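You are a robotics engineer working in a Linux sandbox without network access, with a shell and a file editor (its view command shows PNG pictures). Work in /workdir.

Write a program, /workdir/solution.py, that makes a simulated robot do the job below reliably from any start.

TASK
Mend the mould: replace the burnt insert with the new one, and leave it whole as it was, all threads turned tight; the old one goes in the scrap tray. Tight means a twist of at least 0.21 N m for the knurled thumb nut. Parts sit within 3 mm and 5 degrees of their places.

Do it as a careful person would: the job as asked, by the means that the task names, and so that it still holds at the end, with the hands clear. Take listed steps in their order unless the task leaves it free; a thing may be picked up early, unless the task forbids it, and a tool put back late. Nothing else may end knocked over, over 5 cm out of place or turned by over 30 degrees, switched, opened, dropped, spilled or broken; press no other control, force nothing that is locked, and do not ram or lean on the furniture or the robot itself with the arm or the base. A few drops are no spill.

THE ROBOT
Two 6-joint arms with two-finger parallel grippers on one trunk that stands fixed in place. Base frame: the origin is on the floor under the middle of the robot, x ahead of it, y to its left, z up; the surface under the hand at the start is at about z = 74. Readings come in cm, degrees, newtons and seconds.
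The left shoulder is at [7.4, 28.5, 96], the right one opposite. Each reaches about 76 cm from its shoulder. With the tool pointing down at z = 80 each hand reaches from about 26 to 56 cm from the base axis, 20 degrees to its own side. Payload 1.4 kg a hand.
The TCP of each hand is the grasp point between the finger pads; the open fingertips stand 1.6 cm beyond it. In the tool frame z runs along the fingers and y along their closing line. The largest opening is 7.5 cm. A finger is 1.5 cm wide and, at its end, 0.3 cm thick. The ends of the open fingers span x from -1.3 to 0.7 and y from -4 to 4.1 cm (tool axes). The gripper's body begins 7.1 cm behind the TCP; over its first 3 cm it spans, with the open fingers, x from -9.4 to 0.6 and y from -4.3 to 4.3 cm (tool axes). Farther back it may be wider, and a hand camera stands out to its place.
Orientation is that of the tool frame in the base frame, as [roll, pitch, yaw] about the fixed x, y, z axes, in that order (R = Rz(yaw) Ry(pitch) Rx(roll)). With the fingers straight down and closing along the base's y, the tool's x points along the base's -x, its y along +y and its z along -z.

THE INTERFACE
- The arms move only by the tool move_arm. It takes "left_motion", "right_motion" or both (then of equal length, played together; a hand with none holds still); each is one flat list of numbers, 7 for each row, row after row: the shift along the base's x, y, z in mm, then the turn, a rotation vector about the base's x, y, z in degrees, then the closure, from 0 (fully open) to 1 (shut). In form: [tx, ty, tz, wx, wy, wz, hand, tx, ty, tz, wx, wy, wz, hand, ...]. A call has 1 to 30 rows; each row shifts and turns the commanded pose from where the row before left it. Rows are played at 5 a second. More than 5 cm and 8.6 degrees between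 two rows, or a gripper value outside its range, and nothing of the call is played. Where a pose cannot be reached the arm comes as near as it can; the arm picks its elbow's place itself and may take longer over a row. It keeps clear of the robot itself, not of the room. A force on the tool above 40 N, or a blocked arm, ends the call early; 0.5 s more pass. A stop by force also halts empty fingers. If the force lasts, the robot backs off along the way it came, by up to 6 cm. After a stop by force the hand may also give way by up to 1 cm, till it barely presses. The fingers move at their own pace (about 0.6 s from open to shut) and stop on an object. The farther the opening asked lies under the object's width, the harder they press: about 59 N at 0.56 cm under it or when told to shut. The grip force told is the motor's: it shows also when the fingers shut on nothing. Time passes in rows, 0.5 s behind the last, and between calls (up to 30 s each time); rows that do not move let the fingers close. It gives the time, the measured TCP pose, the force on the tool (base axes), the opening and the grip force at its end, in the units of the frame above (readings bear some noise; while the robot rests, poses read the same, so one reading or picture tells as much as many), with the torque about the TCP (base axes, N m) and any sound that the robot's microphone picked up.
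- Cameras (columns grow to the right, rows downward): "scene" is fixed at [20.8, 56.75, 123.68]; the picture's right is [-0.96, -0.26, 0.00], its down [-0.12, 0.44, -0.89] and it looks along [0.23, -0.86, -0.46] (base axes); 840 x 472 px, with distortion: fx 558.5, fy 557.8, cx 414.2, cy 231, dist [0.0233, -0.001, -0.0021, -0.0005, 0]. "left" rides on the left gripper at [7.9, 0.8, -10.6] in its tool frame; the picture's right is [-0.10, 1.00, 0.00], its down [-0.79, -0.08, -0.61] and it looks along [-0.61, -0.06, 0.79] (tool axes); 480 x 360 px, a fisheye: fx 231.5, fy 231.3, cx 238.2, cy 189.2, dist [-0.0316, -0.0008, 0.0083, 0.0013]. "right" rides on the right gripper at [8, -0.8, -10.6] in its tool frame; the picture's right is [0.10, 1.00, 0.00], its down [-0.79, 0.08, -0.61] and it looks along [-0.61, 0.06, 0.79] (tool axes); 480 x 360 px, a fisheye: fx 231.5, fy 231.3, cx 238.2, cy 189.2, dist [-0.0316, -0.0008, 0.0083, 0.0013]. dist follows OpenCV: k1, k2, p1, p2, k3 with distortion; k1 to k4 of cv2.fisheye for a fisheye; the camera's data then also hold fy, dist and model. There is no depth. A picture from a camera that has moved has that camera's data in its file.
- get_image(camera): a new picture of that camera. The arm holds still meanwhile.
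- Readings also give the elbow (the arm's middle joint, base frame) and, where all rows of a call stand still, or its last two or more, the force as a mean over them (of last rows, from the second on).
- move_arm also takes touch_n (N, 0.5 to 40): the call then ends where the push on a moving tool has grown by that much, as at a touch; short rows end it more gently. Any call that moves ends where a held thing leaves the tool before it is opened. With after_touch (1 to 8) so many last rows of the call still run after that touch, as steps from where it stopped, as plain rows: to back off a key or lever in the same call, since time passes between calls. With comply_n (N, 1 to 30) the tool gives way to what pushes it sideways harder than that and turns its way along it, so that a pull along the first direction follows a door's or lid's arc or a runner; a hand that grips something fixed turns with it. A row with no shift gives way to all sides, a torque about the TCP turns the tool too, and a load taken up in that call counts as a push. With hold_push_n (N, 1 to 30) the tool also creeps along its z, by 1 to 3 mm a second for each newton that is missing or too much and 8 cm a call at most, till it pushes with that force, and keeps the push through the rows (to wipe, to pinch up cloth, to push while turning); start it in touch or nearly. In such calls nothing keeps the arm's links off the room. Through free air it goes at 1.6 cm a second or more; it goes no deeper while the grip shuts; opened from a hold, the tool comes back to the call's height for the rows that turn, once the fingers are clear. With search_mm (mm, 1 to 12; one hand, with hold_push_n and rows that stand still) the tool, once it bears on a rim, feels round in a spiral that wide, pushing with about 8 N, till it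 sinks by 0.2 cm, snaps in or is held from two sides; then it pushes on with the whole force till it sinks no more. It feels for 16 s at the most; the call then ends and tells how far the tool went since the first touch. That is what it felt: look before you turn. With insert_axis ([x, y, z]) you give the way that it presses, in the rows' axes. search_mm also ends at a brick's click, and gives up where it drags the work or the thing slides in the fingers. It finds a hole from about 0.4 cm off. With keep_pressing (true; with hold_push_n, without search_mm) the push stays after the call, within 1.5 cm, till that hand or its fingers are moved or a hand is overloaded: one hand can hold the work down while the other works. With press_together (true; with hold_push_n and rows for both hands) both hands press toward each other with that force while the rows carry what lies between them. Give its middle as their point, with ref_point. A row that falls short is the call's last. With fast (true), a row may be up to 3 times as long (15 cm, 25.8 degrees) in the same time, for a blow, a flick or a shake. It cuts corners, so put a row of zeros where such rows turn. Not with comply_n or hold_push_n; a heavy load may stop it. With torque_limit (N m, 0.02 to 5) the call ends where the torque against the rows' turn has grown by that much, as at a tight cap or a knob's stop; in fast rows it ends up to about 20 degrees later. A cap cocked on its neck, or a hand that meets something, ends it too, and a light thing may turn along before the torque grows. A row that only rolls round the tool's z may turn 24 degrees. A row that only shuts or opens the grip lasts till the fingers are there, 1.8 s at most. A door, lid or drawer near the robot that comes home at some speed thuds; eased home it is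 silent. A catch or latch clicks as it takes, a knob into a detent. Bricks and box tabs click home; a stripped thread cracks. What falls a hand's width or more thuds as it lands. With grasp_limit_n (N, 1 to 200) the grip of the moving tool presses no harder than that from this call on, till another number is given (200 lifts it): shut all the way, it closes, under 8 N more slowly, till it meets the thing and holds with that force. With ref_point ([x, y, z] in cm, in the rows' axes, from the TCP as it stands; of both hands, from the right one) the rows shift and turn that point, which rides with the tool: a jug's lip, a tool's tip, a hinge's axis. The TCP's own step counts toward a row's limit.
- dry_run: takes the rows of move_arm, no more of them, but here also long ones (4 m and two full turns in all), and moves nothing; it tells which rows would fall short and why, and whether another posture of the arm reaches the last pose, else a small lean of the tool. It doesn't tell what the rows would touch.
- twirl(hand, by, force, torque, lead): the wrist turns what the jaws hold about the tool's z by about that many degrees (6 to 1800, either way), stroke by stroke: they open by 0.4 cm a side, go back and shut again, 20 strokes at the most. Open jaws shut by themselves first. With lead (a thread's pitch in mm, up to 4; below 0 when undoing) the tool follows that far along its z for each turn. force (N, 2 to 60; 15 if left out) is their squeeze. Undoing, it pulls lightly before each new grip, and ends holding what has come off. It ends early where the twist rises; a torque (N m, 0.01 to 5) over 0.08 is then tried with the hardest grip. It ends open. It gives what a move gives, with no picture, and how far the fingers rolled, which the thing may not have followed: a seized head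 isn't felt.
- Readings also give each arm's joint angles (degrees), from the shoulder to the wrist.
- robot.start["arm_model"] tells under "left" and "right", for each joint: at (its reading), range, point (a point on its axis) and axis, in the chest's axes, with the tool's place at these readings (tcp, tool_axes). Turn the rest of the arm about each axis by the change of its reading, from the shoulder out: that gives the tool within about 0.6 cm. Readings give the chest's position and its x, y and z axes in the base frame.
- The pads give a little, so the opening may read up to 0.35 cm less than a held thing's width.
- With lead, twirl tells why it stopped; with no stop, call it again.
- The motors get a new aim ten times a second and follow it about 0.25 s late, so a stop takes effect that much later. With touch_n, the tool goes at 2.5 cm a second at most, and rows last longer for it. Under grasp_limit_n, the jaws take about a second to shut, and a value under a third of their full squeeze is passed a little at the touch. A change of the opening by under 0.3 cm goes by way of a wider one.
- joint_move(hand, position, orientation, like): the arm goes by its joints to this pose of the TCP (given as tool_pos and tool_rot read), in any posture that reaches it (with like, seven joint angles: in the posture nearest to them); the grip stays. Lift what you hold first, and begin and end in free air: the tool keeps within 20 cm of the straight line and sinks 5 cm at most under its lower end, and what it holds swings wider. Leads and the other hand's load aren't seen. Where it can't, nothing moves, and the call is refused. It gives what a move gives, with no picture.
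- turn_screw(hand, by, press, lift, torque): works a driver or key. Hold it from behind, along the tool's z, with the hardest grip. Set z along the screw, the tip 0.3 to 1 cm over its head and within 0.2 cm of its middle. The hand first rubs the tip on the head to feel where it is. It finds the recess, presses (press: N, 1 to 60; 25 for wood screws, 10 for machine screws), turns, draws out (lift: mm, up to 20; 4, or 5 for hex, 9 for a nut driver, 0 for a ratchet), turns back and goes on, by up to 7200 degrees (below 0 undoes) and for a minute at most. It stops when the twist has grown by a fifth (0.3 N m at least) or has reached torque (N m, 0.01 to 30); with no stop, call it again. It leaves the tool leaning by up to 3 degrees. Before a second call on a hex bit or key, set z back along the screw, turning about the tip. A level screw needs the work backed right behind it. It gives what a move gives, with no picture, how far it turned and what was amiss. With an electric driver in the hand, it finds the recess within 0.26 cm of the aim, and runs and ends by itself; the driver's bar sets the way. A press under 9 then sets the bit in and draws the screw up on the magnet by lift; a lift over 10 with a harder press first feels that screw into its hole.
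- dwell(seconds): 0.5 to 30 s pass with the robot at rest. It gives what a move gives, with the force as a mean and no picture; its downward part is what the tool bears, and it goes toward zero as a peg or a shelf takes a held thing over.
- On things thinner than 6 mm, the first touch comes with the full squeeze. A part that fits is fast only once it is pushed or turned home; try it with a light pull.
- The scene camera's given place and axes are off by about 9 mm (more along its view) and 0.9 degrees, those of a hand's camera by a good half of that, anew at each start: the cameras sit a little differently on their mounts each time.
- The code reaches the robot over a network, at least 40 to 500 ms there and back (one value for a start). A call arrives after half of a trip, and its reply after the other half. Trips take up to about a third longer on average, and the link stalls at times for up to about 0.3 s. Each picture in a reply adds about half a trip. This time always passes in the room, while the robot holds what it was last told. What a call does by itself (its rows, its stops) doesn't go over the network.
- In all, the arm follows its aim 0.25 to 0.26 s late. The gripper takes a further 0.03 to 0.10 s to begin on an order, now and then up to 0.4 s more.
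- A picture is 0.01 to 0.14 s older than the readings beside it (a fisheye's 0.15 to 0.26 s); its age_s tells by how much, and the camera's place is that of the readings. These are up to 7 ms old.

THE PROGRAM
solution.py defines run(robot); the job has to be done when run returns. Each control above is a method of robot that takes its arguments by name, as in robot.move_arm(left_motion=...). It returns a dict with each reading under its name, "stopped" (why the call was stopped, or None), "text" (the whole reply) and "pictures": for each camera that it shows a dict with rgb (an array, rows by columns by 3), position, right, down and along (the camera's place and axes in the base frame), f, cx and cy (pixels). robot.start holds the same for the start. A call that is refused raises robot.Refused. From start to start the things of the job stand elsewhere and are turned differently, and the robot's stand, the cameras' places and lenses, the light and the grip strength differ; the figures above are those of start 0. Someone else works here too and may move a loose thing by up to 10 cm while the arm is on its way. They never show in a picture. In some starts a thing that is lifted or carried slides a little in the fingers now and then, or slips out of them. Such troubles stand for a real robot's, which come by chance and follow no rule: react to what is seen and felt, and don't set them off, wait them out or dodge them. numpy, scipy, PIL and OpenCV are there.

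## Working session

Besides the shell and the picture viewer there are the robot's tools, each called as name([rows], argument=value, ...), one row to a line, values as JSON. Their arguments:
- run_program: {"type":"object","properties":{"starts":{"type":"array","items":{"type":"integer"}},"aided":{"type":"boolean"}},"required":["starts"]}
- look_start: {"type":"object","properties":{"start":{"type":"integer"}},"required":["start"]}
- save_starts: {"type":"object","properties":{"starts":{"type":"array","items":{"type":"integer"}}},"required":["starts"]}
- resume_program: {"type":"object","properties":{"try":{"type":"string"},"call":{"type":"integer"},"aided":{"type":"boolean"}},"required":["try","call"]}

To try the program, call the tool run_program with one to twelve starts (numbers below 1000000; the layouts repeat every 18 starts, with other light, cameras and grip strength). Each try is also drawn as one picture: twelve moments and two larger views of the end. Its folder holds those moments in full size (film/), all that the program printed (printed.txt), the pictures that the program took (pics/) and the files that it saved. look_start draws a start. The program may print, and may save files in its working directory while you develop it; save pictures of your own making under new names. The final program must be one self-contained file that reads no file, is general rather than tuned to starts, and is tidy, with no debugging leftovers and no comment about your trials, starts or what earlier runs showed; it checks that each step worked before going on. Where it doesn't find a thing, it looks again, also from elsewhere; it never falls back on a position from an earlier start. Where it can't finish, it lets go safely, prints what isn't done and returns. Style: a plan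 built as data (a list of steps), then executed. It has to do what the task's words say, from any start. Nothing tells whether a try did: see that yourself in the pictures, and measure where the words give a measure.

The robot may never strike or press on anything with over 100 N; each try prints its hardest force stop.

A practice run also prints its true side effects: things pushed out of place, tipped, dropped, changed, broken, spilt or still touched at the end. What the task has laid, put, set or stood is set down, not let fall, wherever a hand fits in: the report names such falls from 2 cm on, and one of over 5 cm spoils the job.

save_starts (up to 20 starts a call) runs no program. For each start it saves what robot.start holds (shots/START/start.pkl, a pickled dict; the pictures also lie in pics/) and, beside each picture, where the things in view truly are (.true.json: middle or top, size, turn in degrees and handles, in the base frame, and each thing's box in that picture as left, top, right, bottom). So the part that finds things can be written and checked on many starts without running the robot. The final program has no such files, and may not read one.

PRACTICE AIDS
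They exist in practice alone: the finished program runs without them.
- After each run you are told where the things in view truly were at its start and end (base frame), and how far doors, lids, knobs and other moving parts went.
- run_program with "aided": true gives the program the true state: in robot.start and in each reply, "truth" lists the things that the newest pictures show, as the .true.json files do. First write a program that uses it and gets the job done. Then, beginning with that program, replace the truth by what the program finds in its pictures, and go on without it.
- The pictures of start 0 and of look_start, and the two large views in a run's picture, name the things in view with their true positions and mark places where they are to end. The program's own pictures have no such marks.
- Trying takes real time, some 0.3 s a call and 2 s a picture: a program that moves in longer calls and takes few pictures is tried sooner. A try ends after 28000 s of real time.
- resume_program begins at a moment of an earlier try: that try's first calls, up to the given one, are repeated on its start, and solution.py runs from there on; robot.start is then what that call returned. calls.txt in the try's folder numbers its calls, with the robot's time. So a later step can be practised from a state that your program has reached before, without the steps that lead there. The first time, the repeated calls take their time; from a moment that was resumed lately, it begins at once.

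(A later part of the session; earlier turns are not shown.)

run_program(starts=[370,371,372,373,374,375,376,377,378,379,380,340], aided=true)

```text
start 370: the program ran to its end; ended at 1265 s after 416 calls; force stops 0; side effects: none; picture: runs/030_start370/film.png
truly, at the start (base frame, cm): insert middle [49.4, -9.5, 78.0], turned -90.0 degrees; insert middle [53.1, -48.5, 76.0], turned 101.0 degrees; insert middle [49.4, -24.5, 78.0], turned -90.0 degrees; insert middle [55.6, -9.5, 78.0], turned 90.0 degrees; insert middle [55.6, -17.0, 78.0], turned 90.0 degrees; insert middle [55.6, -24.5, 78.0], turned 90.0 degrees; clamp bar middle [52.5, -17.0, 80.3], turned -90.0 degrees; knurled thumb nut middle [52.5, -4.2, 80.1], turned -90.0 degrees; knurled thumb nut middle [52.5, -29.8, 80.1], turned -90.0 degrees; burnt insert middle [49.4, -17.0, 78.0], turned -90.0 degrees; mould scrap top [46.6, 8.2, 74.4], turned -106.0 degrees; jaw pad middle [30.5, 8.0, 75.7], turned -87.0 degrees; scrap tray middle [46.6, 8.2, 75.5], turned -106.0 degrees
truly, at the end (base frame, cm): insert middle [49.4, -9.5, 78.0], turned -90.0 degrees; insert middle [53.1, -48.5, 76.0], turned 101.0 degrees; insert middle [49.4, -24.5, 78.0], turned -90.0 degrees; insert middle [55.6, -9.5, 78.0], turned 90.0 degrees; insert middle [55.6, -17.0, 78.0], turned 90.0 degrees; insert middle [55.6, -24.5, 78.0], turned 90.0 degrees; clamp bar middle [38.4, -18.1, 76.0], turned -91.0 degrees; knurled thumb nut middle [35.9, 16.0, 75.0], turned -55.0 degrees; knurled thumb nut middle [52.5, -39.7, 75.0], turned -66.0 degrees; burnt insert middle [30.4, -41.9, 76.0], turned 153.0 degrees; mould scrap top [46.6, 8.2, 74.4], turned -106.0 degrees; jaw pad middle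 [30.5, 8.0, 75.7], turned -87.0 degrees; lock pin middle [39.0, 63.1, 75.6], turned -90.0 degrees; scrap tray middle [46.6, 8.2, 75.5], turned -106.0 degrees; jaw pad middle [49.5, 63.5, 75.7], turned -90.0 degrees
Trying to lift off the clamp bar: the right arm let go for practice.
Trying to put the burnt insert in the scrap tray: the burnt insert slipped out of the fingers.
Trying to put the burnt insert in the scrap tray: the burnt insert lies otherwise than it was seen before.
Trying to put the burnt insert in the scrap tray: the burnt insert is not where it was.
Trying to put the burnt insert in the scrap tray: the burnt insert lies otherwise than it was seen before.
Trying to put the burnt insert in the scrap tray: the burnt insert lies otherwise than it was seen before.
Trying to put the burnt insert in the scrap tray: the burnt insert lies otherwise than it was seen before.
Trying to put the burnt insert in the scrap tray: the burnt insert is not where it was.
Trying to put the burnt insert in the scrap tray: the burnt insert lies otherwise than it was seen before.
Trying to put the burnt insert in the scrap tray: the burnt insert lies otherwise than it was seen before.
Trying to put the burnt insert in the scrap tray: the burnt insert lies otherwise than it was seen before.
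Trying to put the burnt insert in the scrap tray: the burnt insert lies otherwise than it was seen before.
Trying to put the burnt insert in the scrap tray: the burnt insert is not where it was.
Trying to put the burnt insert in the scrap tray: the burnt insert is not where it was.
Trying to put the burnt insert in the scrap tray: something is in the way under the burnt insert.
FAILED at put the burnt insert in the scrap tray

start 371: the program ran to its end; ended at 1089 s after 438 calls; force stops 0; side effects: none; picture: runs/030_start371/film.png
truly, at the start (base frame, cm): insert middle [44.4, -4.5, 78.0], turned -90.0 degrees; insert middle [28.1, -24.0, 76.0], turned 139.0 degrees; insert middle [44.4, -19.5, 78.0], turned -90.0 degrees; insert middle [50.6, -4.5, 78.0], turned 90.0 degrees; insert middle [50.6, -12.0, 78.0], turned 90.0 degrees; insert middle [50.6, -19.5, 78.0], turned 90.0 degrees; clamp bar middle [47.5, -12.0, 80.3], turned -90.0 degrees; knurled thumb nut middle [47.5, 0.8, 80.1], turned -90.0 degrees; knurled thumb nut middle [47.5, -24.8, 80.1], turned -90.0 degrees; burnt insert middle [44.4, -12.0, 78.0], turned -90.0 degrees; mould scrap top [51.4, 12.0, 74.4], turned 117.0 degrees; jaw pad middle [25.5, 13.0, 75.7], turned -87.0 degrees; scrap tray middle [51.4, 12.0, 75.5], turned 117.0 degrees
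truly, at the end (base frame, cm): insert middle [44.4, -4.5, 78.0], turned -90.0 degrees; insert middle [44.3, -12.0, 78.0], turned -90.0 degrees; insert middle [44.4, -19.5, 78.0], turned -90.0 degrees; insert middle [50.6, -4.5, 78.0], turned 90.0 degrees; insert middle [50.6, -12.0, 78.0], turned 90.0 degrees; insert middle [50.6, -19.5, 78.0], turned 90.0 degrees; clamp bar middle [47.4, -12.0, 80.3], turned -90.0 degrees; knurled thumb nut middle [47.5, 0.8, 80.1], turned -10.0 degrees; knurled thumb nut middle [47.5, -24.8, 80.1], turned -17.0 degrees; burnt insert middle [51.2, 12.2, 76.4], turned -3.0 degrees; mould scrap top [51.4, 12.0, 74.4], turned 117.0 degrees; jaw pad middle [25.5, 13.0, 75.7], turned -87.0 degrees; scrap tray middle [51.4, 12.0, 75.5], turned 117.0 degrees; black-tipped post strap middle [45.3, -65.5, 75.9], turned 0.0 degrees; jaw pad middle [44.5, 68.5, 75.7], turned -90.0 degrees
Trying to lift off the clamp bar: the clamp bar slipped out of the fingers.
The left nut is turned with 0.49 N m.
The right nut is turned with 0.50 N m.
done

start 372: the program ran to its end; ended at 981 s after 426 calls; force stops 0; side effects: none; picture: runs/030_start372/film.png
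truly, at the start (base frame, cm): insert middle [44.4, -4.5, 78.0], turned -90.0 degrees; insert middle [43.0, -32.7, 76.0], turned -2.0 degrees; insert middle [44.4, -19.5, 78.0], turned -90.0 degrees; insert middle [50.6, -4.5, 78.0], turned 90.0 degrees; insert middle [50.6, -12.0, 78.0], turned 90.0 degrees; insert middle [50.6, -19.5, 78.0], turned 90.0 degrees; clamp bar middle [47.5, -12.0, 80.3], turned -90.0 degrees; knurled thumb nut middle [47.5, 0.8, 80.1], turned -90.0 degrees; knurled thumb nut middle [47.5, -24.8, 80.1], turned -90.0 degrees; burnt insert middle [44.4, -12.0, 78.0], turned -90.0 degrees; mould scrap top [42.4, 12.2, 74.4], turned -80.0 degrees; lock pin middle [34.0, 68.1, 75.6], turned -90.0 degrees; jaw pad middle [25.5, 13.0, 75.7], turned -87.0 degrees; jaw pad middle [44.5, 68.5, 75.7], turned -90.0 degrees; scrap tray middle [42.4, 12.2, 75.5], turned -80.0 degrees; gripper jaw middle [54.0, 68.5, 78.6], turned -90.0 degrees
truly, at the end (base frame, cm): insert middle [44.4, -4.5, 78.0], turned -90.0 degrees; insert middle [44.4, -12.0, 78.0], turned -90.0 degrees; insert middle [44.4, -19.5, 78.0], turned -90.0 degrees; insert middle [50.6, -4.5, 78.0], turned 90.0 degrees; insert middle [50.6, -12.0, 78.0], turned 90.0 degrees; insert middle [50.6, -19.5, 78.0], turned 90.0 degrees; clamp bar middle [47.4, -12.1, 80.3], turned -90.0 degrees; knurled thumb nut middle [47.5, 0.8, 80.1], turned -102.0 degrees; knurled thumb nut middle [47.5, -24.8, 80.1], turned -15.0 degrees; burnt insert middle [42.7, 12.5, 76.4], turned -35.0 degrees; mould scrap top [42.4, 12.2, 74.4], turned -80.0 degrees; jaw pad middle [25.5, 13.0, 75.7], turned -87.0 degrees; scrap tray middle [42.4, 12.2, 75.5], turned -80.0 degrees; black-tipped post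 strap middle [45.3, -65.5, 75.9], turned 0.0 degrees; jaw pad middle [44.5, 68.5, 75.7], turned -90.0 degrees; pasted negative plate middle [45.3, -73.5, 81.6], turned 0.0 degrees
Trying to put the clamp bar back: the clamp bar lies otherwise than it was seen before.
The left nut is turned with 0.48 N m.
The right nut is turned with 0.49 N m.
done

start 373: the program ran to its end; ended at 1041 s after 428 calls; force stops 0; side effects: none; picture: runs/030_start373/film.png
truly, at the start (base frame, cm): insert middle [44.4, 5.5, 78.0], turned -90.0 degrees; insert middle [33.0, -1.9, 76.0], turned 51.0 degrees; insert middle [44.4, -9.5, 78.0], turned -90.0 degrees; insert middle [50.6, 5.5, 78.0], turned 90.0 degrees; insert middle [50.6, -2.0, 78.0], turned 90.0 degrees; insert middle [50.6, -9.5, 78.0], turned 90.0 degrees; clamp bar middle [47.5, -2.0, 80.3], turned -90.0 degrees; knurled thumb nut middle [47.5, 10.8, 80.1], turned -90.0 degrees; knurled thumb nut middle [47.5, -14.8, 80.1], turned -90.0 degrees; burnt insert middle [44.4, -2.0, 78.0], turned -90.0 degrees; mould scrap top [40.1, 27.0, 74.4], turned -111.0 degrees; jaw pad middle [25.5, 23.0, 75.7], turned -87.0 degrees; scrap tray middle [40.1, 27.0, 75.5], turned -111.0 degrees
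truly, at the end (base frame, cm): insert middle [44.4, 5.5, 78.0], turned -90.0 degrees; insert middle [44.5, -2.1, 78.0], turned -90.0 degrees; insert middle [44.4, -9.5, 78.0], turned -90.0 degrees; insert middle [50.6, 5.5, 78.0], turned 90.0 degrees; insert middle [50.6, -2.0, 78.0], turned 90.0 degrees; insert middle [50.6, -9.5, 78.0], turned 90.0 degrees; clamp bar middle [47.4, -1.9, 80.3], turned -90.0 degrees; knurled thumb nut middle [47.5, 10.8, 80.1], turned -30.0 degrees; knurled thumb nut middle [47.5, -14.8, 80.1], turned 0.0 degrees; burnt insert middle [40.2, 27.3, 76.4], turned -36.0 degrees; mould scrap top [40.1, 27.0, 74.4], turned -111.0 degrees; jaw pad middle [25.5, 23.0, 75.7], turned -87.0 degrees; scrap tray middle [40.1, 27.0, 75.5], turned -111.0 degrees; black-tipped post strap middle [45.3, -55.5, 75.9], turned 0.0 degrees; pasted negative plate middle [45.3, -63.5, 81.6], turned 0.0 degrees; pasted negative plate middle [45.3, -67.1, 81.6], turned 0.0 degrees
Trying to fit the new insert: the new insert slipped out of the fingers.
The left nut is turned with 0.58 N m.
The right nut is turned with 0.60 N m.
done

start 374: the program ran to its end; ended at 1425 s after 544 calls; force stops 0; side effects: none; picture: runs/030_start374/film.png
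truly, at the start (base frame, cm): insert middle [44.4, 0.5, 78.0], turned -90.0 degrees; insert middle [39.6, -25.5, 76.0], turned -127.0 degrees; insert middle [44.4, -14.5, 78.0], turned -90.0 degrees; insert middle [50.6, 0.5, 78.0], turned 90.0 degrees; insert middle [50.6, -7.0, 78.0], turned 90.0 degrees; insert middle [50.6, -14.5, 78.0], turned 90.0 degrees; clamp bar middle [47.5, -7.0, 80.3], turned -90.0 degrees; knurled thumb nut middle [47.5, 5.8, 80.1], turned -90.0 degrees; knurled thumb nut middle [47.5, -19.8, 80.1], turned -90.0 degrees; burnt insert middle [44.4, -7.0, 78.0], turned -90.0 degrees; mould scrap top [47.4, 22.1, 74.4], turned -104.0 degrees; jaw pad middle [25.5, 18.0, 75.7], turned -87.0 degrees; scrap tray middle [47.4, 22.1, 75.5], turned -104.0 degrees
truly, at the end (base frame, cm): insert middle [44.4, 0.5, 78.0], turned -90.0 degrees; insert middle [44.4, -7.0, 78.0], turned -90.0 degrees; insert middle [44.4, -14.5, 78.0], turned -90.0 degrees; insert middle [50.6, 0.5, 78.0], turned 90.0 degrees; insert middle [50.6, -7.0, 78.0], turned 90.0 degrees; insert middle [50.6, -14.5, 78.0], turned 90.0 degrees; clamp bar middle [47.5, -7.0, 80.3], turned -90.0 degrees; knurled thumb nut middle [47.5, 5.8, 80.1], turned -41.0 degrees; burnt insert middle [47.1, 22.2, 76.4], turned -29.0 degrees; mould scrap top [47.4, 22.1, 74.4], turned -104.0 degrees; jaw pad middle [25.5, 18.0, 75.7], turned -87.0 degrees; scrap tray middle [47.4, 22.1, 75.5], turned -104.0 degrees; black-tipped post strap middle [45.3, -60.5, 75.9], turned 0.0 degrees; pasted negative plate middle [45.3, -68.5, 81.6], turned 0.0 degrees; pasted negative plate middle [45.3, -72.1, 81.6], turned 0.0 degrees
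Trying to take off the right nut: the right arm let go for practice.
Trying to take off the left nut: the left nut slipped out of the fingers.
Trying to put the burnt insert in the scrap tray: the burnt insert slipped out of the fingers.
Trying to fit the new insert: the new insert slipped out of the fingers.
Trying to screw the left nut tight: the left nut slipped out of the fingers.
The left nut is turned with 0.53 N m.
The right nut is turned with 0.54 N m.
done

start 375: the program ran to its end; ended at 1687 s after 619 calls; force stops 0; side effects: none; picture: runs/030_start375/film.png
truly, at the start (base frame, cm): insert middle [44.4, -4.5, 78.0], turned -90.0 degrees; insert middle [61.0, -17.7, 76.0], turned -48.0 degrees; insert middle [44.4, -19.5, 78.0], turned -90.0 degrees; insert middle [50.6, -4.5, 78.0], turned 90.0 degrees; insert middle [50.6, -12.0, 78.0], turned 90.0 degrees; insert middle [50.6, -19.5, 78.0], turned 90.0 degrees; clamp bar middle [47.5, -12.0, 80.3], turned -90.0 degrees; knurled thumb nut middle [47.5, 0.8, 80.1], turned -90.0 degrees; knurled thumb nut middle [47.5, -24.8, 80.1], turned -90.0 degrees; burnt insert middle [44.4, -12.0, 78.0], turned -90.0 degrees; mould scrap top [49.4, 16.8, 74.4], turned -65.0 degrees; jaw pad middle [25.5, 13.0, 75.7], turned -87.0 degrees; scrap tray middle [49.4, 16.8, 75.5], turned -65.0 degrees
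truly, at the end (base frame, cm): 
Trying to take off the left nut: the left nut slipped out of the fingers.
Trying to take off the left nut: the left nut does not stay upright.
Trying to put the burnt insert in the scrap tray: the burnt insert slipped out of the fingers.
Trying to screw the left nut tight: no hand can move the left nut from where it is.
Trying to screw the left nut tight: the left nut is not where it was.
Trying to screw the left nut tight: the left nut lies otherwise than it was seen before.
Trying to screw the left nut tight: no hand can move the left nut from where it is.
Trying to screw the left nut tight: the left nut lies otherwise than it was seen before.
Trying to screw the left nut tight: the left nut is not where it was.
Trying to screw the left nut tight: the left nut slipped out of the fingers.
Trying to screw the left nut tight: the left nut lies otherwise than it was seen before.
Trying to screw the left nut tight: no hand can move the left nut from where it is.
Trying to screw the left nut tight: the left nut lies otherwise than it was seen before.
Trying to screw the left nut tight: the left nut lies otherwise than it was seen before.
Trying to screw the left nut tight: no hand can move the left nut from where it is.
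Trying to screw the left nut tight: the left nut lies otherwise than it was seen before.
Trying to screw the left nut tight: no hand can move the left nut from where it is.
FAILED at screw the left nut tight

start 376: the program ran to its end; ended at 970 s after 366 calls; force stops 0; side effects: none; picture: runs/030_start376/film.png
truly, at the start (base frame, cm): insert middle [44.4, -4.5, 78.0], turned -90.0 degrees; insert middle [37.6, -18.4, 76.0], turned 87.0 degrees; insert middle [44.4, -19.5, 78.0], turned -90.0 degrees; insert middle [50.6, -4.5, 78.0], turned 90.0 degrees; insert middle [50.6, -12.0, 78.0], turned 90.0 degrees; insert middle [50.6, -19.5, 78.0], turned 90.0 degrees; clamp bar middle [47.5, -12.0, 80.3], turned -90.0 degrees; knurled thumb nut middle [47.5, 0.8, 80.1], turned -90.0 degrees; knurled thumb nut middle [47.5, -24.8, 80.1], turned -90.0 degrees; burnt insert middle [44.4, -12.0, 78.0], turned -90.0 degrees; mould scrap top [40.4, 12.4, 74.4], turned -86.0 degrees; jaw pad middle [25.5, 13.0, 75.7], turned -87.0 degrees; scrap tray middle [40.4, 12.4, 75.5], turned -86.0 degrees
truly, at the end (base frame, cm): insert middle [44.4, -4.5, 78.0], turned -90.0 degrees; insert middle [44.3, -12.1, 78.0], turned -91.0 degrees; insert middle [44.4, -19.5, 78.0], turned -90.0 degrees; insert middle [50.6, -4.5, 78.0], turned 90.0 degrees; insert middle [50.6, -12.0, 78.0], turned 90.0 degrees; insert middle [50.6, -19.5, 78.0], turned 90.0 degrees; clamp bar middle [22.3, -13.8, 76.0], turned -89.0 degrees; knurled thumb nut middle [50.7, 7.3, 75.0], turned -10.0 degrees; knurled thumb nut middle [47.5, -33.7, 75.0], turned -73.0 degrees; burnt insert middle [40.3, 12.5, 76.4], turned -25.0 degrees; mould scrap top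 [40.4, 12.4, 74.4], turned -86.0 degrees; jaw pad middle [25.5, 13.0, 75.7], turned -87.0 degrees; scrap tray middle [40.4, 12.4, 75.5], turned -86.0 degrees; black-tipped post strap middle [45.3, -65.5, 75.9], turned 0.0 degrees; lock pin middle [34.0, 68.1, 75.6], turned -90.0 degrees; pasted negative plate middle [45.3, -73.5, 81.6], turned 0.0 degrees
Trying to take off the left nut: the left nut slipped out of the fingers.
Trying to lift off the clamp bar: the clamp bar slipped out of the fingers.
Trying to lift off the clamp bar: the right arm stopped in row 1 (right hand): the held thing left the tool; the commanded pose is now the measured one.
Trying to put the burnt insert in the scrap tray: the burnt insert slipped out of the fingers.
Trying to put the burnt insert in the scrap tray: the burnt insert slipped out of the fingers.
Trying to put the burnt insert in the scrap tray: the burnt insert lies otherwise than it was seen before.
Trying to put the burnt insert in the scrap tray: the burnt insert lies otherwise than it was seen before.
Trying to fit the new insert: the new insert slipped out of the fingers.
Trying to put the clamp bar back: the clamp bar lies otherwise than it was seen before.
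Trying to put the clamp bar back: no hand can move the clamp bar from where it is.
Trying to put the clamp bar back: no hand can move the clamp bar from where it is.
Trying to put the clamp bar back: no hand can move the clamp bar from where it is.
Trying to put the clamp bar back: no hand can move the clamp bar from where it is.
Trying to put the clamp bar back: no hand can move the clamp bar from where it is.
Trying to put the clamp bar back: no hand can move the clamp bar from where it is.
Trying to put the clamp bar back: no hand can move the clamp bar from where it is.
Trying to put the clamp bar back: no hand can move the clamp bar from where it is.
Trying to put the clamp bar back: no hand can move the clamp bar from where it is.
Trying to put the clamp bar back: no hand can move the clamp bar from where it is.
Trying to put the clamp bar back: no hand can move the clamp bar from where it is.
Trying to put the clamp bar back: no hand can move the clamp bar from where it is.
Trying to put the clamp bar back: no hand can move the clamp bar from where it is.
FAILED at put the clamp bar back

start 377: the program ran to its end; ended at 1930 s after 905 calls; force stops 0; side effects: mould nut1 on the floor; picture: runs/030_start377/film.png
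truly, at the start (base frame, cm): insert middle [49.4, -9.5, 78.0], turned -90.0 degrees; insert middle [39.7, -41.9, 76.0], turned 12.0 degrees; insert middle [49.4, -24.5, 78.0], turned -90.0 degrees; insert middle [55.6, -9.5, 78.0], turned 90.0 degrees; insert middle [55.6, -17.0, 78.0], turned 90.0 degrees; insert middle [55.6, -24.5, 78.0], turned 90.0 degrees; clamp bar middle [52.5, -17.0, 80.3], turned -90.0 degrees; knurled thumb nut middle [52.5, -4.2, 80.1], turned -90.0 degrees; knurled thumb nut middle [52.5, -29.8, 80.1], turned -90.0 degrees; burnt insert middle [49.4, -17.0, 78.0], turned -90.0 degrees; mould scrap top [54.7, 13.5, 74.4], turned -102.0 degrees; jaw pad middle [30.5, 8.0, 75.7], turned -87.0 degrees; scrap tray middle [54.7, 13.5, 75.5], turned -102.0 degrees; black-tipped post strap middle [50.3, -70.5, 75.9], turned 0.0 degrees; pasted negative plate middle [50.3, -78.5, 81.6], turned 0.0 degrees
truly, at the end (base frame, cm): insert middle [49.4, -9.5, 78.0], turned -90.0 degrees; insert middle [49.3, -17.0, 78.0], turned -90.0 degrees; insert middle [49.4, -24.5, 78.0], turned -90.0 degrees; insert middle [55.6, -9.5, 78.0], turned 90.0 degrees; insert middle [55.6, -17.0, 78.0], turned 90.0 degrees; insert middle [55.6, -24.5, 78.0], turned 90.0 degrees; clamp bar middle [52.4, -16.9, 80.3], turned -90.0 degrees; knurled thumb nut middle [52.5, -4.2, 80.1], turned 132.0 degrees; burnt insert middle [53.3, 13.8, 76.4], turned 78.0 degrees; mould scrap top [54.7, 13.5, 74.4], turned -102.0 degrees; jaw pad middle [30.5, 8.0, 75.7], turned -87.0 degrees; jaw pad middle [49.5, 63.5, 75.7], turned -90.0 degrees; scrap tray middle [54.7, 13.5, 75.5], turned -102.0 degrees; gripper jaw middle [59.0, 63.5, 78.6], turned -90.0 degrees
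Trying to take off the left nut: the left nut slipped out of the fingers.
Trying to fit the new insert: the new insert slipped out of the fingers.
Trying to screw the left nut tight: the left nut slipped out of the fingers.
Trying to screw the left nut tight: the left nut is not where it was.
The left nut is turned with 0.54 N m.
Trying to screw the right nut tight: the right nut slipped out of the fingers.
Trying to screw the right nut tight: the right nut is nowhere to be seen.
Trying to screw the right nut tight: the right nut is nowhere to be seen.
Trying to screw the right nut tight: the right nut is nowhere to be seen.
Trying to screw the right nut tight: the right nut is nowhere to be seen.
Trying to screw the right nut tight: the right nut is nowhere to be seen.
Trying to screw the right nut tight: the right nut is nowhere to be seen.
Trying to screw the right nut tight: the right nut is nowhere to be seen.
Trying to screw the right nut tight: the right nut is nowhere to be seen.
Trying to screw the right nut tight: the right nut is nowhere to be seen.
Trying to screw the right nut tight: the right nut is nowhere to be seen.
Trying to screw the right nut tight: the right nut is nowhere to be seen.
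Trying to screw the right nut tight: the right nut is nowhere to be seen.
Trying to screw the right nut tight: the right nut is nowhere to be seen.
FAILED at screw the right nut tight

start 378: the program ran to its end; ended at 1105 s after 470 calls; force stops 0; side effects: none; picture: runs/030_start378/film.png
truly, at the start (base frame, cm): insert middle [44.4, -9.5, 78.0], turned -90.0 degrees; insert middle [39.8, -40.1, 76.0], turned 35.0 degrees; insert middle [44.4, -24.5, 78.0], turned -90.0 degrees; insert middle [50.6, -9.5, 78.0], turned 90.0 degrees; insert middle [50.6, -17.0, 78.0], turned 90.0 degrees; insert middle [50.6, -24.5, 78.0], turned 90.0 degrees; clamp bar middle [47.5, -17.0, 80.3], turned -90.0 degrees; knurled thumb nut middle [47.5, -4.2, 80.1], turned -90.0 degrees; knurled thumb nut middle [47.5, -29.8, 80.1], turned -90.0 degrees; burnt insert middle [44.4, -17.0, 78.0], turned -90.0 degrees; mould scrap top [39.9, 7.4, 74.4], turned -72.0 degrees; jaw pad middle [25.5, 8.0, 75.7], turned -87.0 degrees; scrap tray middle [39.9, 7.4, 75.5], turned -72.0 degrees; leaflet middle [70.6, -13.6, 87.3], turned -94.0 degrees
truly, at the end (base frame, cm): insert middle [44.4, -9.5, 78.0], turned -90.0 degrees; insert middle [44.5, -17.1, 78.0], turned -90.0 degrees; insert middle [44.4, -24.5, 78.0], turned -90.0 degrees; insert middle [50.6, -9.5, 78.0], turned 90.0 degrees; insert middle [50.6, -17.0, 78.0], turned 90.0 degrees; insert middle [50.6, -24.5, 78.0], turned 90.0 degrees; clamp bar middle [47.6, -17.0, 80.3], turned -90.0 degrees; knurled thumb nut middle [47.5, -4.2, 80.1], turned -17.0 degrees; knurled thumb nut middle [47.5, -29.8, 80.1], turned -16.0 degrees; burnt insert middle [39.9, 7.7, 76.4], turned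 -27.0 degrees; mould scrap top [39.9, 7.4, 74.4], turned -72.0 degrees; jaw pad middle [25.5, 8.0, 75.7], turned -87.0 degrees; jaw pad middle [44.5, 63.5, 75.7], turned -90.0 degrees; scrap tray middle [39.9, 7.4, 75.5], turned -72.0 degrees; gripper jaw middle [54.0, 63.5, 78.6], turned -90.0 degrees
Trying to take off the right nut: the right nut slipped out of the fingers.
Trying to take off the left nut: the right arm let go for practice.
Trying to fit the new insert: the new insert slipped out of the fingers.
The left nut is turned with 0.46 N m.
Trying to screw the right nut tight: the right arm stopped in row 10 (right hand): the held thing left the tool; the commanded pose is now the measured one.
The right nut is turned with 0.62 N m.
done

start 379: the program ran to its end; ended at 901 s after 355 calls; force stops 0; side effects: none; picture: runs/030_start379/film.png
truly, at the start (base frame, cm): insert middle [44.4, -4.5, 78.0], turned -90.0 degrees; insert middle [38.0, -33.5, 76.0], turned 32.0 degrees; insert middle [44.4, -19.5, 78.0], turned -90.0 degrees; insert middle [50.6, -4.5, 78.0], turned 90.0 degrees; insert middle [50.6, -12.0, 78.0], turned 90.0 degrees; insert middle [50.6, -19.5, 78.0], turned 90.0 degrees; clamp bar middle [47.5, -12.0, 80.3], turned -90.0 degrees; knurled thumb nut middle [47.5, 0.8, 80.1], turned -90.0 degrees; knurled thumb nut middle [47.5, -24.8, 80.1], turned -90.0 degrees; burnt insert middle [44.4, -12.0, 78.0], turned -90.0 degrees; mould scrap top [43.5, 13.3, 74.4], turned 20.0 degrees; jaw pad middle [25.5, 13.0, 75.7], turned -87.0 degrees; scrap tray middle [43.5, 13.3, 75.5], turned 20.0 degrees
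truly, at the end (base frame, cm): insert middle [44.4, -4.5, 78.0], turned -90.0 degrees; insert middle [44.4, -12.1, 78.0], turned -90.0 degrees; insert middle [44.4, -19.5, 78.0], turned -90.0 degrees; insert middle [50.6, -4.5, 78.0], turned 90.0 degrees; insert middle [50.6, -12.0, 78.0], turned 90.0 degrees; insert middle [50.6, -19.5, 78.0], turned 90.0 degrees; clamp bar middle [47.4, -12.1, 80.3], turned -90.0 degrees; knurled thumb nut middle [44.2, -1.4, 79.0], turned -71.0 degrees; knurled thumb nut middle [48.4, -34.6, 75.0], turned -74.0 degrees; burnt insert middle [43.2, 12.5, 76.4], turned -39.0 degrees; mould scrap top [43.5, 13.3, 74.4], turned 20.0 degrees; jaw pad middle [25.5, 13.0, 75.7], turned -87.0 degrees; scrap tray middle [43.5, 13.3, 75.5], turned 20.0 degrees; lock pin middle [34.0, 68.1, 75.6], turned -90.0 degrees; black-tipped post strap middle [45.3, -65.5, 75.9], turned 0.0 degrees; jaw pad middle [44.5, 68.5, 75.7], turned -90.0 degrees
Trying to take off the left nut: the left nut slipped out of the fingers.
Trying to lift off the clamp bar: the clamp bar slipped out of the fingers.
Trying to lift off the clamp bar: something is in the way under the clamp bar.
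Trying to put the clamp bar back: the right arm let go for practice.
Trying to screw the left nut tight: the left nut slipped out of the fingers.
Trying to screw the left nut tight: no hand can take the left nut from where it lies.
Trying to screw the left nut tight: no hand can take the left nut from where it lies.
Trying to screw the left nut tight: no hand can take the left nut from where it lies.
Trying to screw the left nut tight: no hand can take the left nut from where it lies.
Trying to screw the left nut tight: no hand can take the left nut from where it lies.
Trying to screw the left nut tight: no hand can take the left nut from where it lies.
Trying to screw the left nut tight: no hand can take the left nut from where it lies.
Trying to screw the left nut tight: no hand can take the left nut from where it lies.
Trying to screw the left nut tight: no hand can take the left nut from where it lies.
Trying to screw the left nut tight: no hand can take the left nut from where it lies.
Trying to screw the left nut tight: no hand can take the left nut from where it lies.
Trying to screw the left nut tight: no hand can take the left nut from where it lies.
Trying to screw the left nut tight: no hand can take the left nut from where it lies.
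FAILED at screw the left nut tight

start 380: the program ran to its end; ended at 1056 s after 457 calls; force stops 0; side effects: none; picture: runs/030_start380/film.png
truly, at the start (base frame, cm): insert middle [44.4, 0.5, 78.0], turned -90.0 degrees; insert middle [33.9, -30.6, 76.0], turned 74.0 degrees; insert middle [44.4, -14.5, 78.0], turned -90.0 degrees; insert middle [50.6, 0.5, 78.0], turned 90.0 degrees; insert middle [50.6, -7.0, 78.0], turned 90.0 degrees; insert middle [50.6, -14.5, 78.0], turned 90.0 degrees; clamp bar middle [47.5, -7.0, 80.3], turned -90.0 degrees; knurled thumb nut middle [47.5, 5.8, 80.1], turned -90.0 degrees; knurled thumb nut middle [47.5, -19.8, 80.1], turned -90.0 degrees; burnt insert middle [44.4, -7.0, 78.0], turned -90.0 degrees; mould scrap top [44.4, 20.6, 74.4], turned -54.0 degrees; jaw pad middle [25.5, 18.0, 75.7], turned -87.0 degrees; lock pin middle [34.0, 73.1, 75.6], turned -90.0 degrees; scrap tray middle [44.4, 20.6, 75.5], turned -54.0 degrees; jaw pad middle [44.5, 73.5, 75.7], turned -90.0 degrees
truly, at the end (base frame, cm): insert middle [44.4, 0.5, 78.0], turned -90.0 degrees; insert middle [44.4, -7.0, 78.0], turned -90.0 degrees; insert middle [44.4, -14.5, 78.0], turned -90.0 degrees; insert middle [50.6, 0.5, 78.0], turned 90.0 degrees; insert middle [50.6, -7.0, 78.0], turned 90.0 degrees; insert middle [50.6, -14.5, 78.0], turned 90.0 degrees; clamp bar middle [47.4, -7.1, 80.3], turned -90.0 degrees; knurled thumb nut middle [47.5, 5.8, 80.1], turned -23.0 degrees; knurled thumb nut middle [47.5, -19.8, 80.1], turned 6.0 degrees; burnt insert middle [44.3, 20.3, 76.4], turned -9.0 degrees; mould scrap top [44.4, 20.6, 74.4], turned -54.0 degrees; jaw pad middle [25.5, 18.0,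 75.7], turned -87.0 degrees; scrap tray middle [44.4, 20.6, 75.5], turned -54.0 degrees; black-tipped post strap middle [45.3, -60.5, 75.9], turned 0.0 degrees; pasted negative plate middle [45.3, -68.5, 81.6], turned 0.0 degrees; lock pin middle [34.0, 73.1, 75.6], turned -90.0 degrees
Trying to take off the right nut: the right arm let go for practice.
Trying to take off the left nut: the left nut slipped out of the fingers.
Trying to fit the new insert: the new insert lies otherwise than it was seen before.
Trying to fit the new insert: the new insert lies otherwise than it was seen before.
The left nut is turned with 0.59 N m.
The right nut is turned with 0.46 N m.
done

start 340: the program ran to its end; ended at 1397 s after 614 calls; force stops 0; side effects: none; picture: runs/030_start340/film.png
truly, at the start (base frame, cm): insert middle [44.4, -4.5, 78.0], turned -90.0 degrees; insert middle [37.6, -18.4, 76.0], turned 87.0 degrees; insert middle [44.4, -19.5, 78.0], turned -90.0 degrees; insert middle [50.6, -4.5, 78.0], turned 90.0 degrees; insert middle [50.6, -12.0, 78.0], turned 90.0 degrees; insert middle [50.6, -19.5, 78.0], turned 90.0 degrees; clamp bar middle [47.5, -12.0, 80.3], turned -90.0 degrees; knurled thumb nut middle [47.5, 0.8, 80.1], turned -90.0 degrees; knurled thumb nut middle [47.5, -24.8, 80.1], turned -90.0 degrees; burnt insert middle [44.4, -12.0, 78.0], turned -90.0 degrees; mould scrap top [40.4, 12.4, 74.4], turned -86.0 degrees; jaw pad middle [25.5, 13.0, 75.7], turned -87.0 degrees; scrap tray middle [40.4, 12.4, 75.5], turned -86.0 degrees; black-tipped post strap middle [45.3, -65.5, 75.9], turned 0.0 degrees; pasted negative plate middle [45.3, -73.5, 81.6], turned 0.0 degrees; pasted negative plate middle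 [45.3, -77.1, 81.6], turned 0.0 degrees
truly, at the end (base frame, cm): insert middle [44.3, -4.5, 78.0], turned -91.0 degrees; insert middle [44.4, -12.0, 78.0], turned -90.0 degrees; insert middle [44.4, -19.5, 78.0], turned -90.0 degrees; insert middle [50.6, -4.5, 78.0], turned 90.0 degrees; insert middle [50.6, -12.0, 78.0], turned 90.0 degrees; insert middle [50.7, -19.5, 78.0], turned 90.0 degrees; clamp bar middle [47.4, -12.1, 80.3], turned 90.0 degrees; knurled thumb nut middle [47.5, 0.8, 80.1], turned 40.0 degrees; knurled thumb nut middle [47.5, -24.8, 80.1], turned -20.0 degrees; burnt insert middle [38.9, 10.3, 76.4], turned 4.0 degrees; mould scrap top [40.4, 12.4, 74.4], turned -85.0 degrees; jaw pad middle [25.5, 13.0, 75.7], turned -87.0 degrees; scrap tray middle [40.4, 12.4, 75.5], turned -85.0 degrees; black-tipped post strap middle [45.3, -65.5, 75.9], turned 0.0 degrees; lock pin middle [34.0, 68.1, 75.6], turned -90.0 degrees; pasted negative plate middle [45.3, -73.5, 81.6], turned 0.0 degrees
Trying to take off the right nut: the right arm let go for practice.
Trying to lift off the clamp bar: the clamp bar slipped out of the fingers.
Trying to lift off the clamp bar: the clamp bar slipped out of the fingers.
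Trying to lift off the clamp bar: the right arm stopped in row 1 (right hand): the held thing left the tool; the commanded pose is now the measured one.
Trying to fit the new insert: the new insert slipped out of the fingers.
Trying to put the clamp bar back: the right arm let go for practice.
Trying to screw the left nut tight: the left nut slipped out of the fingers.
The left nut is turned with 0.47 N m.
The right nut is turned with 0.47 N m.
done
```

```bash
cd /workdir/dev; grep -a "STEP\|TROUBLE\|INJECT\|route\|righting\|set_down" ../runs/030_start376/trace.txt | cut -c1-190 | head -48; echo; cat tf.sh
```

```text
   0.0 c0 STEP 0 find the mould, the new insert and the tray
  57.5 c35 STEP 1 take off the right nut
 210.5 c87 set_down right nut [ 46. -34.  74.] yaw 90 tilt -0
 220.6 c93 STEP 2 take off the left nut
 396.1 c156 set_down left nut [54. 10. 74.] yaw 30 tilt -0
 398.8 c157   INJECT left nut [51.85  6.77 79.68] yaw 32 tilt -0
 402.8 c159   TROUBLE the left nut slipped out of the fingers
 412.4 c164 STEP 3 lift off the clamp bar
 412.4 c164 righting -> clamp bar right cost 4.8 from [ 47.34 -12.5   82.04] yaw 86 tilt 8 to [ 27.98 -12.27  77.77] yaw 86 tilt 8 lean 0>0
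 439.2 c174 set_down clamp bar [ 28. -12.  74.] yaw -4 tilt -0
 441.3 c175   INJECT clamp bar [ 42.85 -12.44  81.7 ] yaw -4 tilt 1
 445.1 c177   TROUBLE the clamp bar slipped out of the fingers
 447.9 c179   TROUBLE the right arm stopped in row 1 (right hand): the held thing left the tool; the commanded pose is now the measured one
 457.4 c184 righting -> clamp bar right cost 4.0 from [ 42.86 -12.78  83.76] yaw 88 tilt 8 to [ 27.99 -12.27  77.77] yaw 88 tilt 8 lean 1>0
 495.6 c195 set_down clamp bar [ 28. -12.  74.] yaw -2 tilt -0
 515.0 c204 STEP 4 put the burnt insert in the scrap tray
 515.0 c204 route -> burnt insert direct True right cost 3.6 from [ 42.97 -11.94  79.88] yaw -4 tilt 20 to [40.87 11.87 78.16] yaw 46 tilt 20 lean 0>0
 544.6 c215 TROUBLE the burnt insert slipped out of the fingers
 553.4 c220 route -> burnt insert direct True right cost 8.7 from [ 43.84 -11.99  80.06] yaw -4 tilt -4 to [41.24 10.67 78.35] yaw 166 tilt -4 lean 0>0
 585.8 c230 INJECT burnt insert [ 36.94 -11.7   79.69] yaw -4 tilt 0
 589.6 c232 TROUBLE the burnt insert slipped out of the fingers
 598.7 c237 route -> burnt insert direct True right cost 3.7 from [ 35.88 -11.95  77.85] yaw -1 tilt 20 to [40.87 11.87 78.16] yaw 46 tilt 20 lean 0>0
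 612.8 c240   TROUBLE the burnt insert lies otherwise than it was seen before
 612.8 c240 righting -> burnt insert right cost 18.1 from [ 37.24 -12.    78.44] yaw -2 tilt -16 to [ 35.11 -34.7   77.72] yaw 38 tilt 52 lean 88>20
 625.0 c243   TROUBLE the burnt insert lies otherwise than it was seen before
 625.0 c243 route -> burnt insert direct True left cost 4.3 from [ 35.8  -11.99  77.92] yaw -2 tilt 20 to [41.14 11.66 78.16] yaw 61 tilt 20 lean 0>0
 670.1 c257 set_down burnt insert [42.2  12.96 73.94] yaw 60 tilt -1
 679.2 c263 STEP 5 fit the new insert
 679.2 c263 route -> new insert direct False right cost 15.9 from [ 37.04 -17.98  77.97] yaw -7 tilt 8 to [ 34.   -32.02  78.01] yaw -90 tilt 8 lean 0>0
 721.0 c275 set_down new insert [ 34. -32.  74.] yaw 90 tilt -0
 726.1 c276   INJECT new insert [ 33.89 -31.56  77.22] yaw 93 tilt -0
 730.1 c278   TROUBLE the new insert slipped out of the fingers
 741.7 c283 route -> new insert direct True right cost 1.4 from [ 33.8  -32.19  77.95] yaw 91 tilt 8 to [ 43.38 -11.96  80.01] yaw -4 tilt 8 lean 0>0
 806.7 c312 STEP 6 put the clamp bar back
 806.7 c312 route -> clamp bar direct True right cost 0.0 from [ 27.99 -12.19  77.74] yaw 88 tilt 8 to [ 47.34 -12.5   82.04] yaw 86 tilt 8 lean 0>0
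 812.0 c315   TROUBLE the clamp bar lies otherwise than it was seen before
 822.0 c319 TROUBLE no hand can move the clamp bar from where it is
 832.2 c323 TROUBLE no hand can move the clamp bar from where it is
 844.9 c327 TROUBLE no hand can move the clamp bar from where it is
 857.2 c331 TROUBLE no hand can move the clamp bar from where it is
 868.6 c335 TROUBLE no hand can move the clamp bar from where it is
 880.5 c339 TROUBLE no hand can move the clamp bar from where it is
 891.8 c343 TROUBLE no hand can move the clamp bar from where it is
 903.1 c347 TROUBLE no hand can move the clamp bar from where it is
 914.9 c351 TROUBLE no hand can move the clamp bar from where it is
 923.9 c353 TROUBLE no hand can move the clamp bar from where it is
 935.4 c357 TROUBLE no hand can move the clamp bar from where it is
 947.6 c361 TROUBLE no hand can move the clamp bar from where it is

#!/bin/bash
# tf.sh RUN from to : filtered trace
grep -a "INJECT\|righting\|set_down\|locate\|TROUBLE\|clasp\|lift ->\|approach ->" /workdir/runs/$1/trace.txt | awk -v a=$2 -v b=$3 '{c=substr($2,2)+0} c>=a && c<=b' | sed 's/knurled//; s/  */ /g; s/locate -> //; s/\[\(left nut\|right nut\|burnt insert\|new insert\|clamp bar\) true//' | cut -d' ' -f2- | sed 's/^[0-9.]* c/c/' | cut -c1-${4:-150}
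```

```bash
cd /workdir/dev; grep -a "STEP\|TROUBLE\|INJECT\|route\|righting\|set_down\|swing_for" ../runs/030_start375/trace.txt | cut -c1-190 | sed -n '6,200p' | head -90
```

```text
 212.0 c92 swing_for -> left tilt 10 -137..63
 362.3 c144 set_down left nut [38. 10. 74.] yaw 60 tilt -0
 364.1 c145   INJECT left nut [46.93  1.88 81.51] yaw 63 tilt -0
 368.0 c147   TROUBLE the left nut slipped out of the fingers
 389.3 c156 righting -> left nut left cost 84.2 from [30.99  6.6  76.  ] yaw 59 tilt 11 to [41.88 29.7  76.  ] yaw 69 tilt 11 lean 179>179
 428.8 c167 set_down left nut [42.   30.   76.14] yaw 69 tilt -1
 440.8 c173 righting -> left nut left cost 82.1 from [42.16 29.7  76.04] yaw 102 tilt 8 to [42.09 30.22 76.05] yaw -113 tilt 6 lean 177>177
 477.7 c183 set_down left nut [42.   30.   76.17] yaw -113 tilt 0
 497.1 c190 righting -> left nut left cost 80.7 from [42.12 30.38 76.04] yaw -103 tilt 9 to [42.03 30.23 76.04] yaw -98 tilt 9 lean 177>177
 532.2 c200 set_down left nut [42.   30.   76.17] yaw -98 tilt 3
 543.1 c207 righting -> left nut left cost 80.3 from [42.15 30.37 76.04] yaw -105 tilt 9 to [41.9  30.21 76.04] yaw -65 tilt 9 lean 177>177
 578.2 c217 set_down left nut [42.   30.   76.17] yaw -65 tilt 3
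 589.5 c223 TROUBLE the left nut does not stay upright
 589.5 c223 righting -> left nut left cost 81.7 from [41.97 29.74 76.04] yaw 60 tilt 10 to [42.05 30.32 76.04] yaw -100 tilt 10 lean 177>177
 628.9 c233 set_down left nut [42.   30.   76.18] yaw -100 tilt -2
 654.3 c243 righting -> left nut left cost 82.1 from [41.93 29.84 76.07] yaw 61 tilt 6 to [41.82 29.84 76.07] yaw 41 tilt 6 lean 177>177
 691.4 c252 set_down left nut [42.   30.   76.19] yaw 41 tilt -0
 702.4 c258 STEP 3 lift off the clamp bar
 702.4 c258 righting -> clamp bar right cost 3.8 from [ 47.36 -11.39  82.04] yaw 90 tilt 8 to [ 32.   -12.27  77.77] yaw 90 tilt 8 lean 0>0
 727.7 c268 set_down clamp bar [ 32. -12.  74.] yaw 0 tilt -0
 743.1 c277 STEP 4 put the burnt insert in the scrap tray
 743.1 c277 route -> burnt insert direct False right cost 13.3 from [ 43.38 -11.16  80.01] yaw 0 tilt 8 to [36.44  9.23 78.01] yaw 120 tilt 8 lean 0>0
 777.7 c287 INJECT burnt insert [ 36.56 -11.12  79.47] yaw 1 tilt 1
 781.6 c289 TROUBLE the burnt insert slipped out of the fingers
 790.1 c294 route -> burnt insert direct True left cost 2.8 from [ 35.61 -11.27  77.89] yaw 1 tilt 14 to [48.67 16.85 78.26] yaw 70 tilt 14 lean 0>0
 837.9 c308 set_down burnt insert [49.19 17.41 74.34] yaw 70 tilt -2
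 862.5 c321 STEP 5 fit the new insert
 862.5 c321 route -> new insert direct True right cost 5.0 from [ 59.92 -17.56  77.87] yaw 43 tilt 20 to [ 42.97 -11.16  79.88] yaw 0 tilt 20 lean 0>0
 921.2 c349 STEP 6 put the clamp bar back
 921.2 c349 route -> clamp bar direct True right cost 0.1 from [ 32.08 -12.28  77.73] yaw 90 tilt 8 to [ 47.36 -11.39  82.04] yaw 90 tilt 8 lean 0>0
 972.2 c375 STEP 7 screw the left nut tight
 972.2 c375 swing_for -> left tilt 10 -135..65
 991.3 c383 TROUBLE no hand can move the left nut from where it is
 996.5 c386 swing_for -> left tilt 10 -135..65
 996.5 c386 righting -> left nut left cost 80.6 from [42.04 29.91 76.03] yaw 48 tilt 8 to [41.8  29.89 76.03] yaw 28 tilt 8 lean 178>178
1034.5 c396 set_down left nut [42.   30.   76.16] yaw 28 tilt 2
1047.6 c403 righting -> left nut left cost 81.5 from [42.01 30.45 76.04] yaw -92 tilt 5 to [41.93 30.23 76.04] yaw -72 tilt 5 lean 178>178
1068.2 c406   TROUBLE the left nut is not where it was
1076.6 c409 swing_for -> left tilt 10 -135..65
1076.6 c409 righting -> left nut left cost 81.9 from [42.18 30.02 76.06] yaw 91 tilt 5 to [42.01 29.76 76.06] yaw 91 tilt 5 lean 177>177
1103.7 c415   TROUBLE the left nut lies otherwise than it was seen before
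1103.7 c415 swing_for -> left tilt 10 -135..65
1125.4 c423 TROUBLE no hand can move the left nut from where it is
1130.7 c426 swing_for -> left tilt 10 -135..65
1146.8 c433 route -> left nut direct True left cost 7.6 from [41.33 30.32 76.24] yaw -10 tilt 10 to [47.13  1.41 82.1 ] yaw 66 tilt 10 lean 0>0
1151.5 c436   TROUBLE the left nut lies otherwise than it was seen before
1151.5 c436 swing_for -> left tilt 10 -135..65
1151.5 c436 righting -> left nut left cost 80.7 from [42.06 30.46 76.04] yaw -73 tilt 8 to [41.84 29.83 76.04] yaw 47 tilt 8 lean 178>178
1165.3 c439   TROUBLE the left nut is not where it was
1172.5 c442 swing_for -> left tilt 10 -135..65
1172.5 c442 righting -> left nut left cost 80.8 from [41.98 30.46 76.04] yaw -44 tilt 9 to [41.82 29.85 76.05] yaw 41 tilt 8 lean 177>177
1206.8 c451 set_down left nut [42.   30.   76.18] yaw 41 tilt 2
1213.1 c453   INJECT left nut [42.02 29.98 79.34] yaw 40 tilt 8
1218.2 c455   TROUBLE the left nut slipped out of the fingers
1227.0 c460 swing_for -> left tilt 10 -135..65
1248.7 c467 route -> left nut direct True left cost 8.1 from [41.64 30.24 76.2 ] yaw 8 tilt 10 to [47.13  1.41 82.1 ] yaw 66 tilt 10 lean 0>0
1253.4 c470   TROUBLE the left nut lies otherwise than it was seen before
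1253.4 c470 swing_for -> left tilt 10 -135..65
1253.4 c470 righting -> left nut left cost 81.0 from [42.22 30.43 76.03] yaw -40 tilt 7 to [41.85 29.82 76.03] yaw 50 tilt 8 lean 178>178
1296.6 c481 set_down left nut [42.   30.   76.15] yaw 50 tilt 2
1331.5 c495 TROUBLE no hand can move the left nut from where it is
1336.8 c498 swing_for -> left tilt 10 -135..65
1357.7 c505 route -> left nut direct True left cost 8.0 from [41.47 30.01 76.22] yaw 26 tilt 10 to [47.13  1.41 82.1 ] yaw 66 tilt 10 lean 0>0
1362.3 c508   TROUBLE the left nut lies otherwise than it was seen before
1362.3 c508 swing_for -> left tilt 10 -135..65
1362.3 c508 righting -> left nut left cost 80.9 from [41.97 30.19 76.03] yaw -42 tilt 8 to [41.89 29.79 76.03] yaw 63 tilt 7 lean 178>178
1401.2 c518 set_down left nut [42.   30.   76.16] yaw 63 tilt 1
1415.0 c524 righting -> left nut left cost 81.2 from [42.02 29.75 76.02] yaw 61 tilt 8 to [41.86 29.81 76.03] yaw 51 tilt 7 lean 178>178
1445.6 c533 set_down left nut [42.   30.   76.15] yaw 51 tilt 1
1458.6 c540 righting -> left nut left cost 81.1 from [41.84 29.79 76.04] yaw 46 tilt 8 to [41.87 29.81 76.04] yaw 56 tilt 9 lean 177>177
1474.0 c543   TROUBLE the left nut lies otherwise than it was seen before
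1474.0 c543 swing_for -> left tilt 10 -135..65
1492.8 c550 TROUBLE no hand can move the left nut from where it is
1498.1 c553 swing_for -> left tilt 10 -135..65
1513.8 c560 route -> left nut direct True left cost 7.9 from [41.43 30.32 76.25] yaw -31 tilt 10 to [47.13  1.41 82.1 ] yaw 66 tilt 10 lean 0>0
1519.1 c563   TROUBLE the left nut lies otherwise than it was seen before
1519.1 c563 swing_for -> left tilt 10 -135..65
1519.1 c563 righting -> left nut left cost 80.9 from [42.1  30.43 76.04] yaw -55 tilt 8 to [41.92 29.78 76.04] yaw 70 tilt 8 lean 178>178
1551.2 c572 set_down left nut [42.   30.   76.17] yaw 70 tilt 2
1567.9 c579 righting -> left nut left cost 81.7 from [42.14 29.8  76.03] yaw 109 tilt 7 to [41.9  29.79 76.03] yaw 64 tilt 7 lean 178>178
1601.8 c588 set_down left nut [42.   30.   76.15] yaw 64 tilt 1
1616.8 c595 righting -> left nut left cost 82.9 from [42.13 29.73 76.02] yaw 74 tilt 7 to [41.96 27.77 76.02] yaw 79 tilt 7 lean 179>179
1650.1 c604 set_down left nut [42.   28.   76.15] yaw 79 tilt 1
1681.8 c618 TROUBLE no hand can move the left nut from where it is
```

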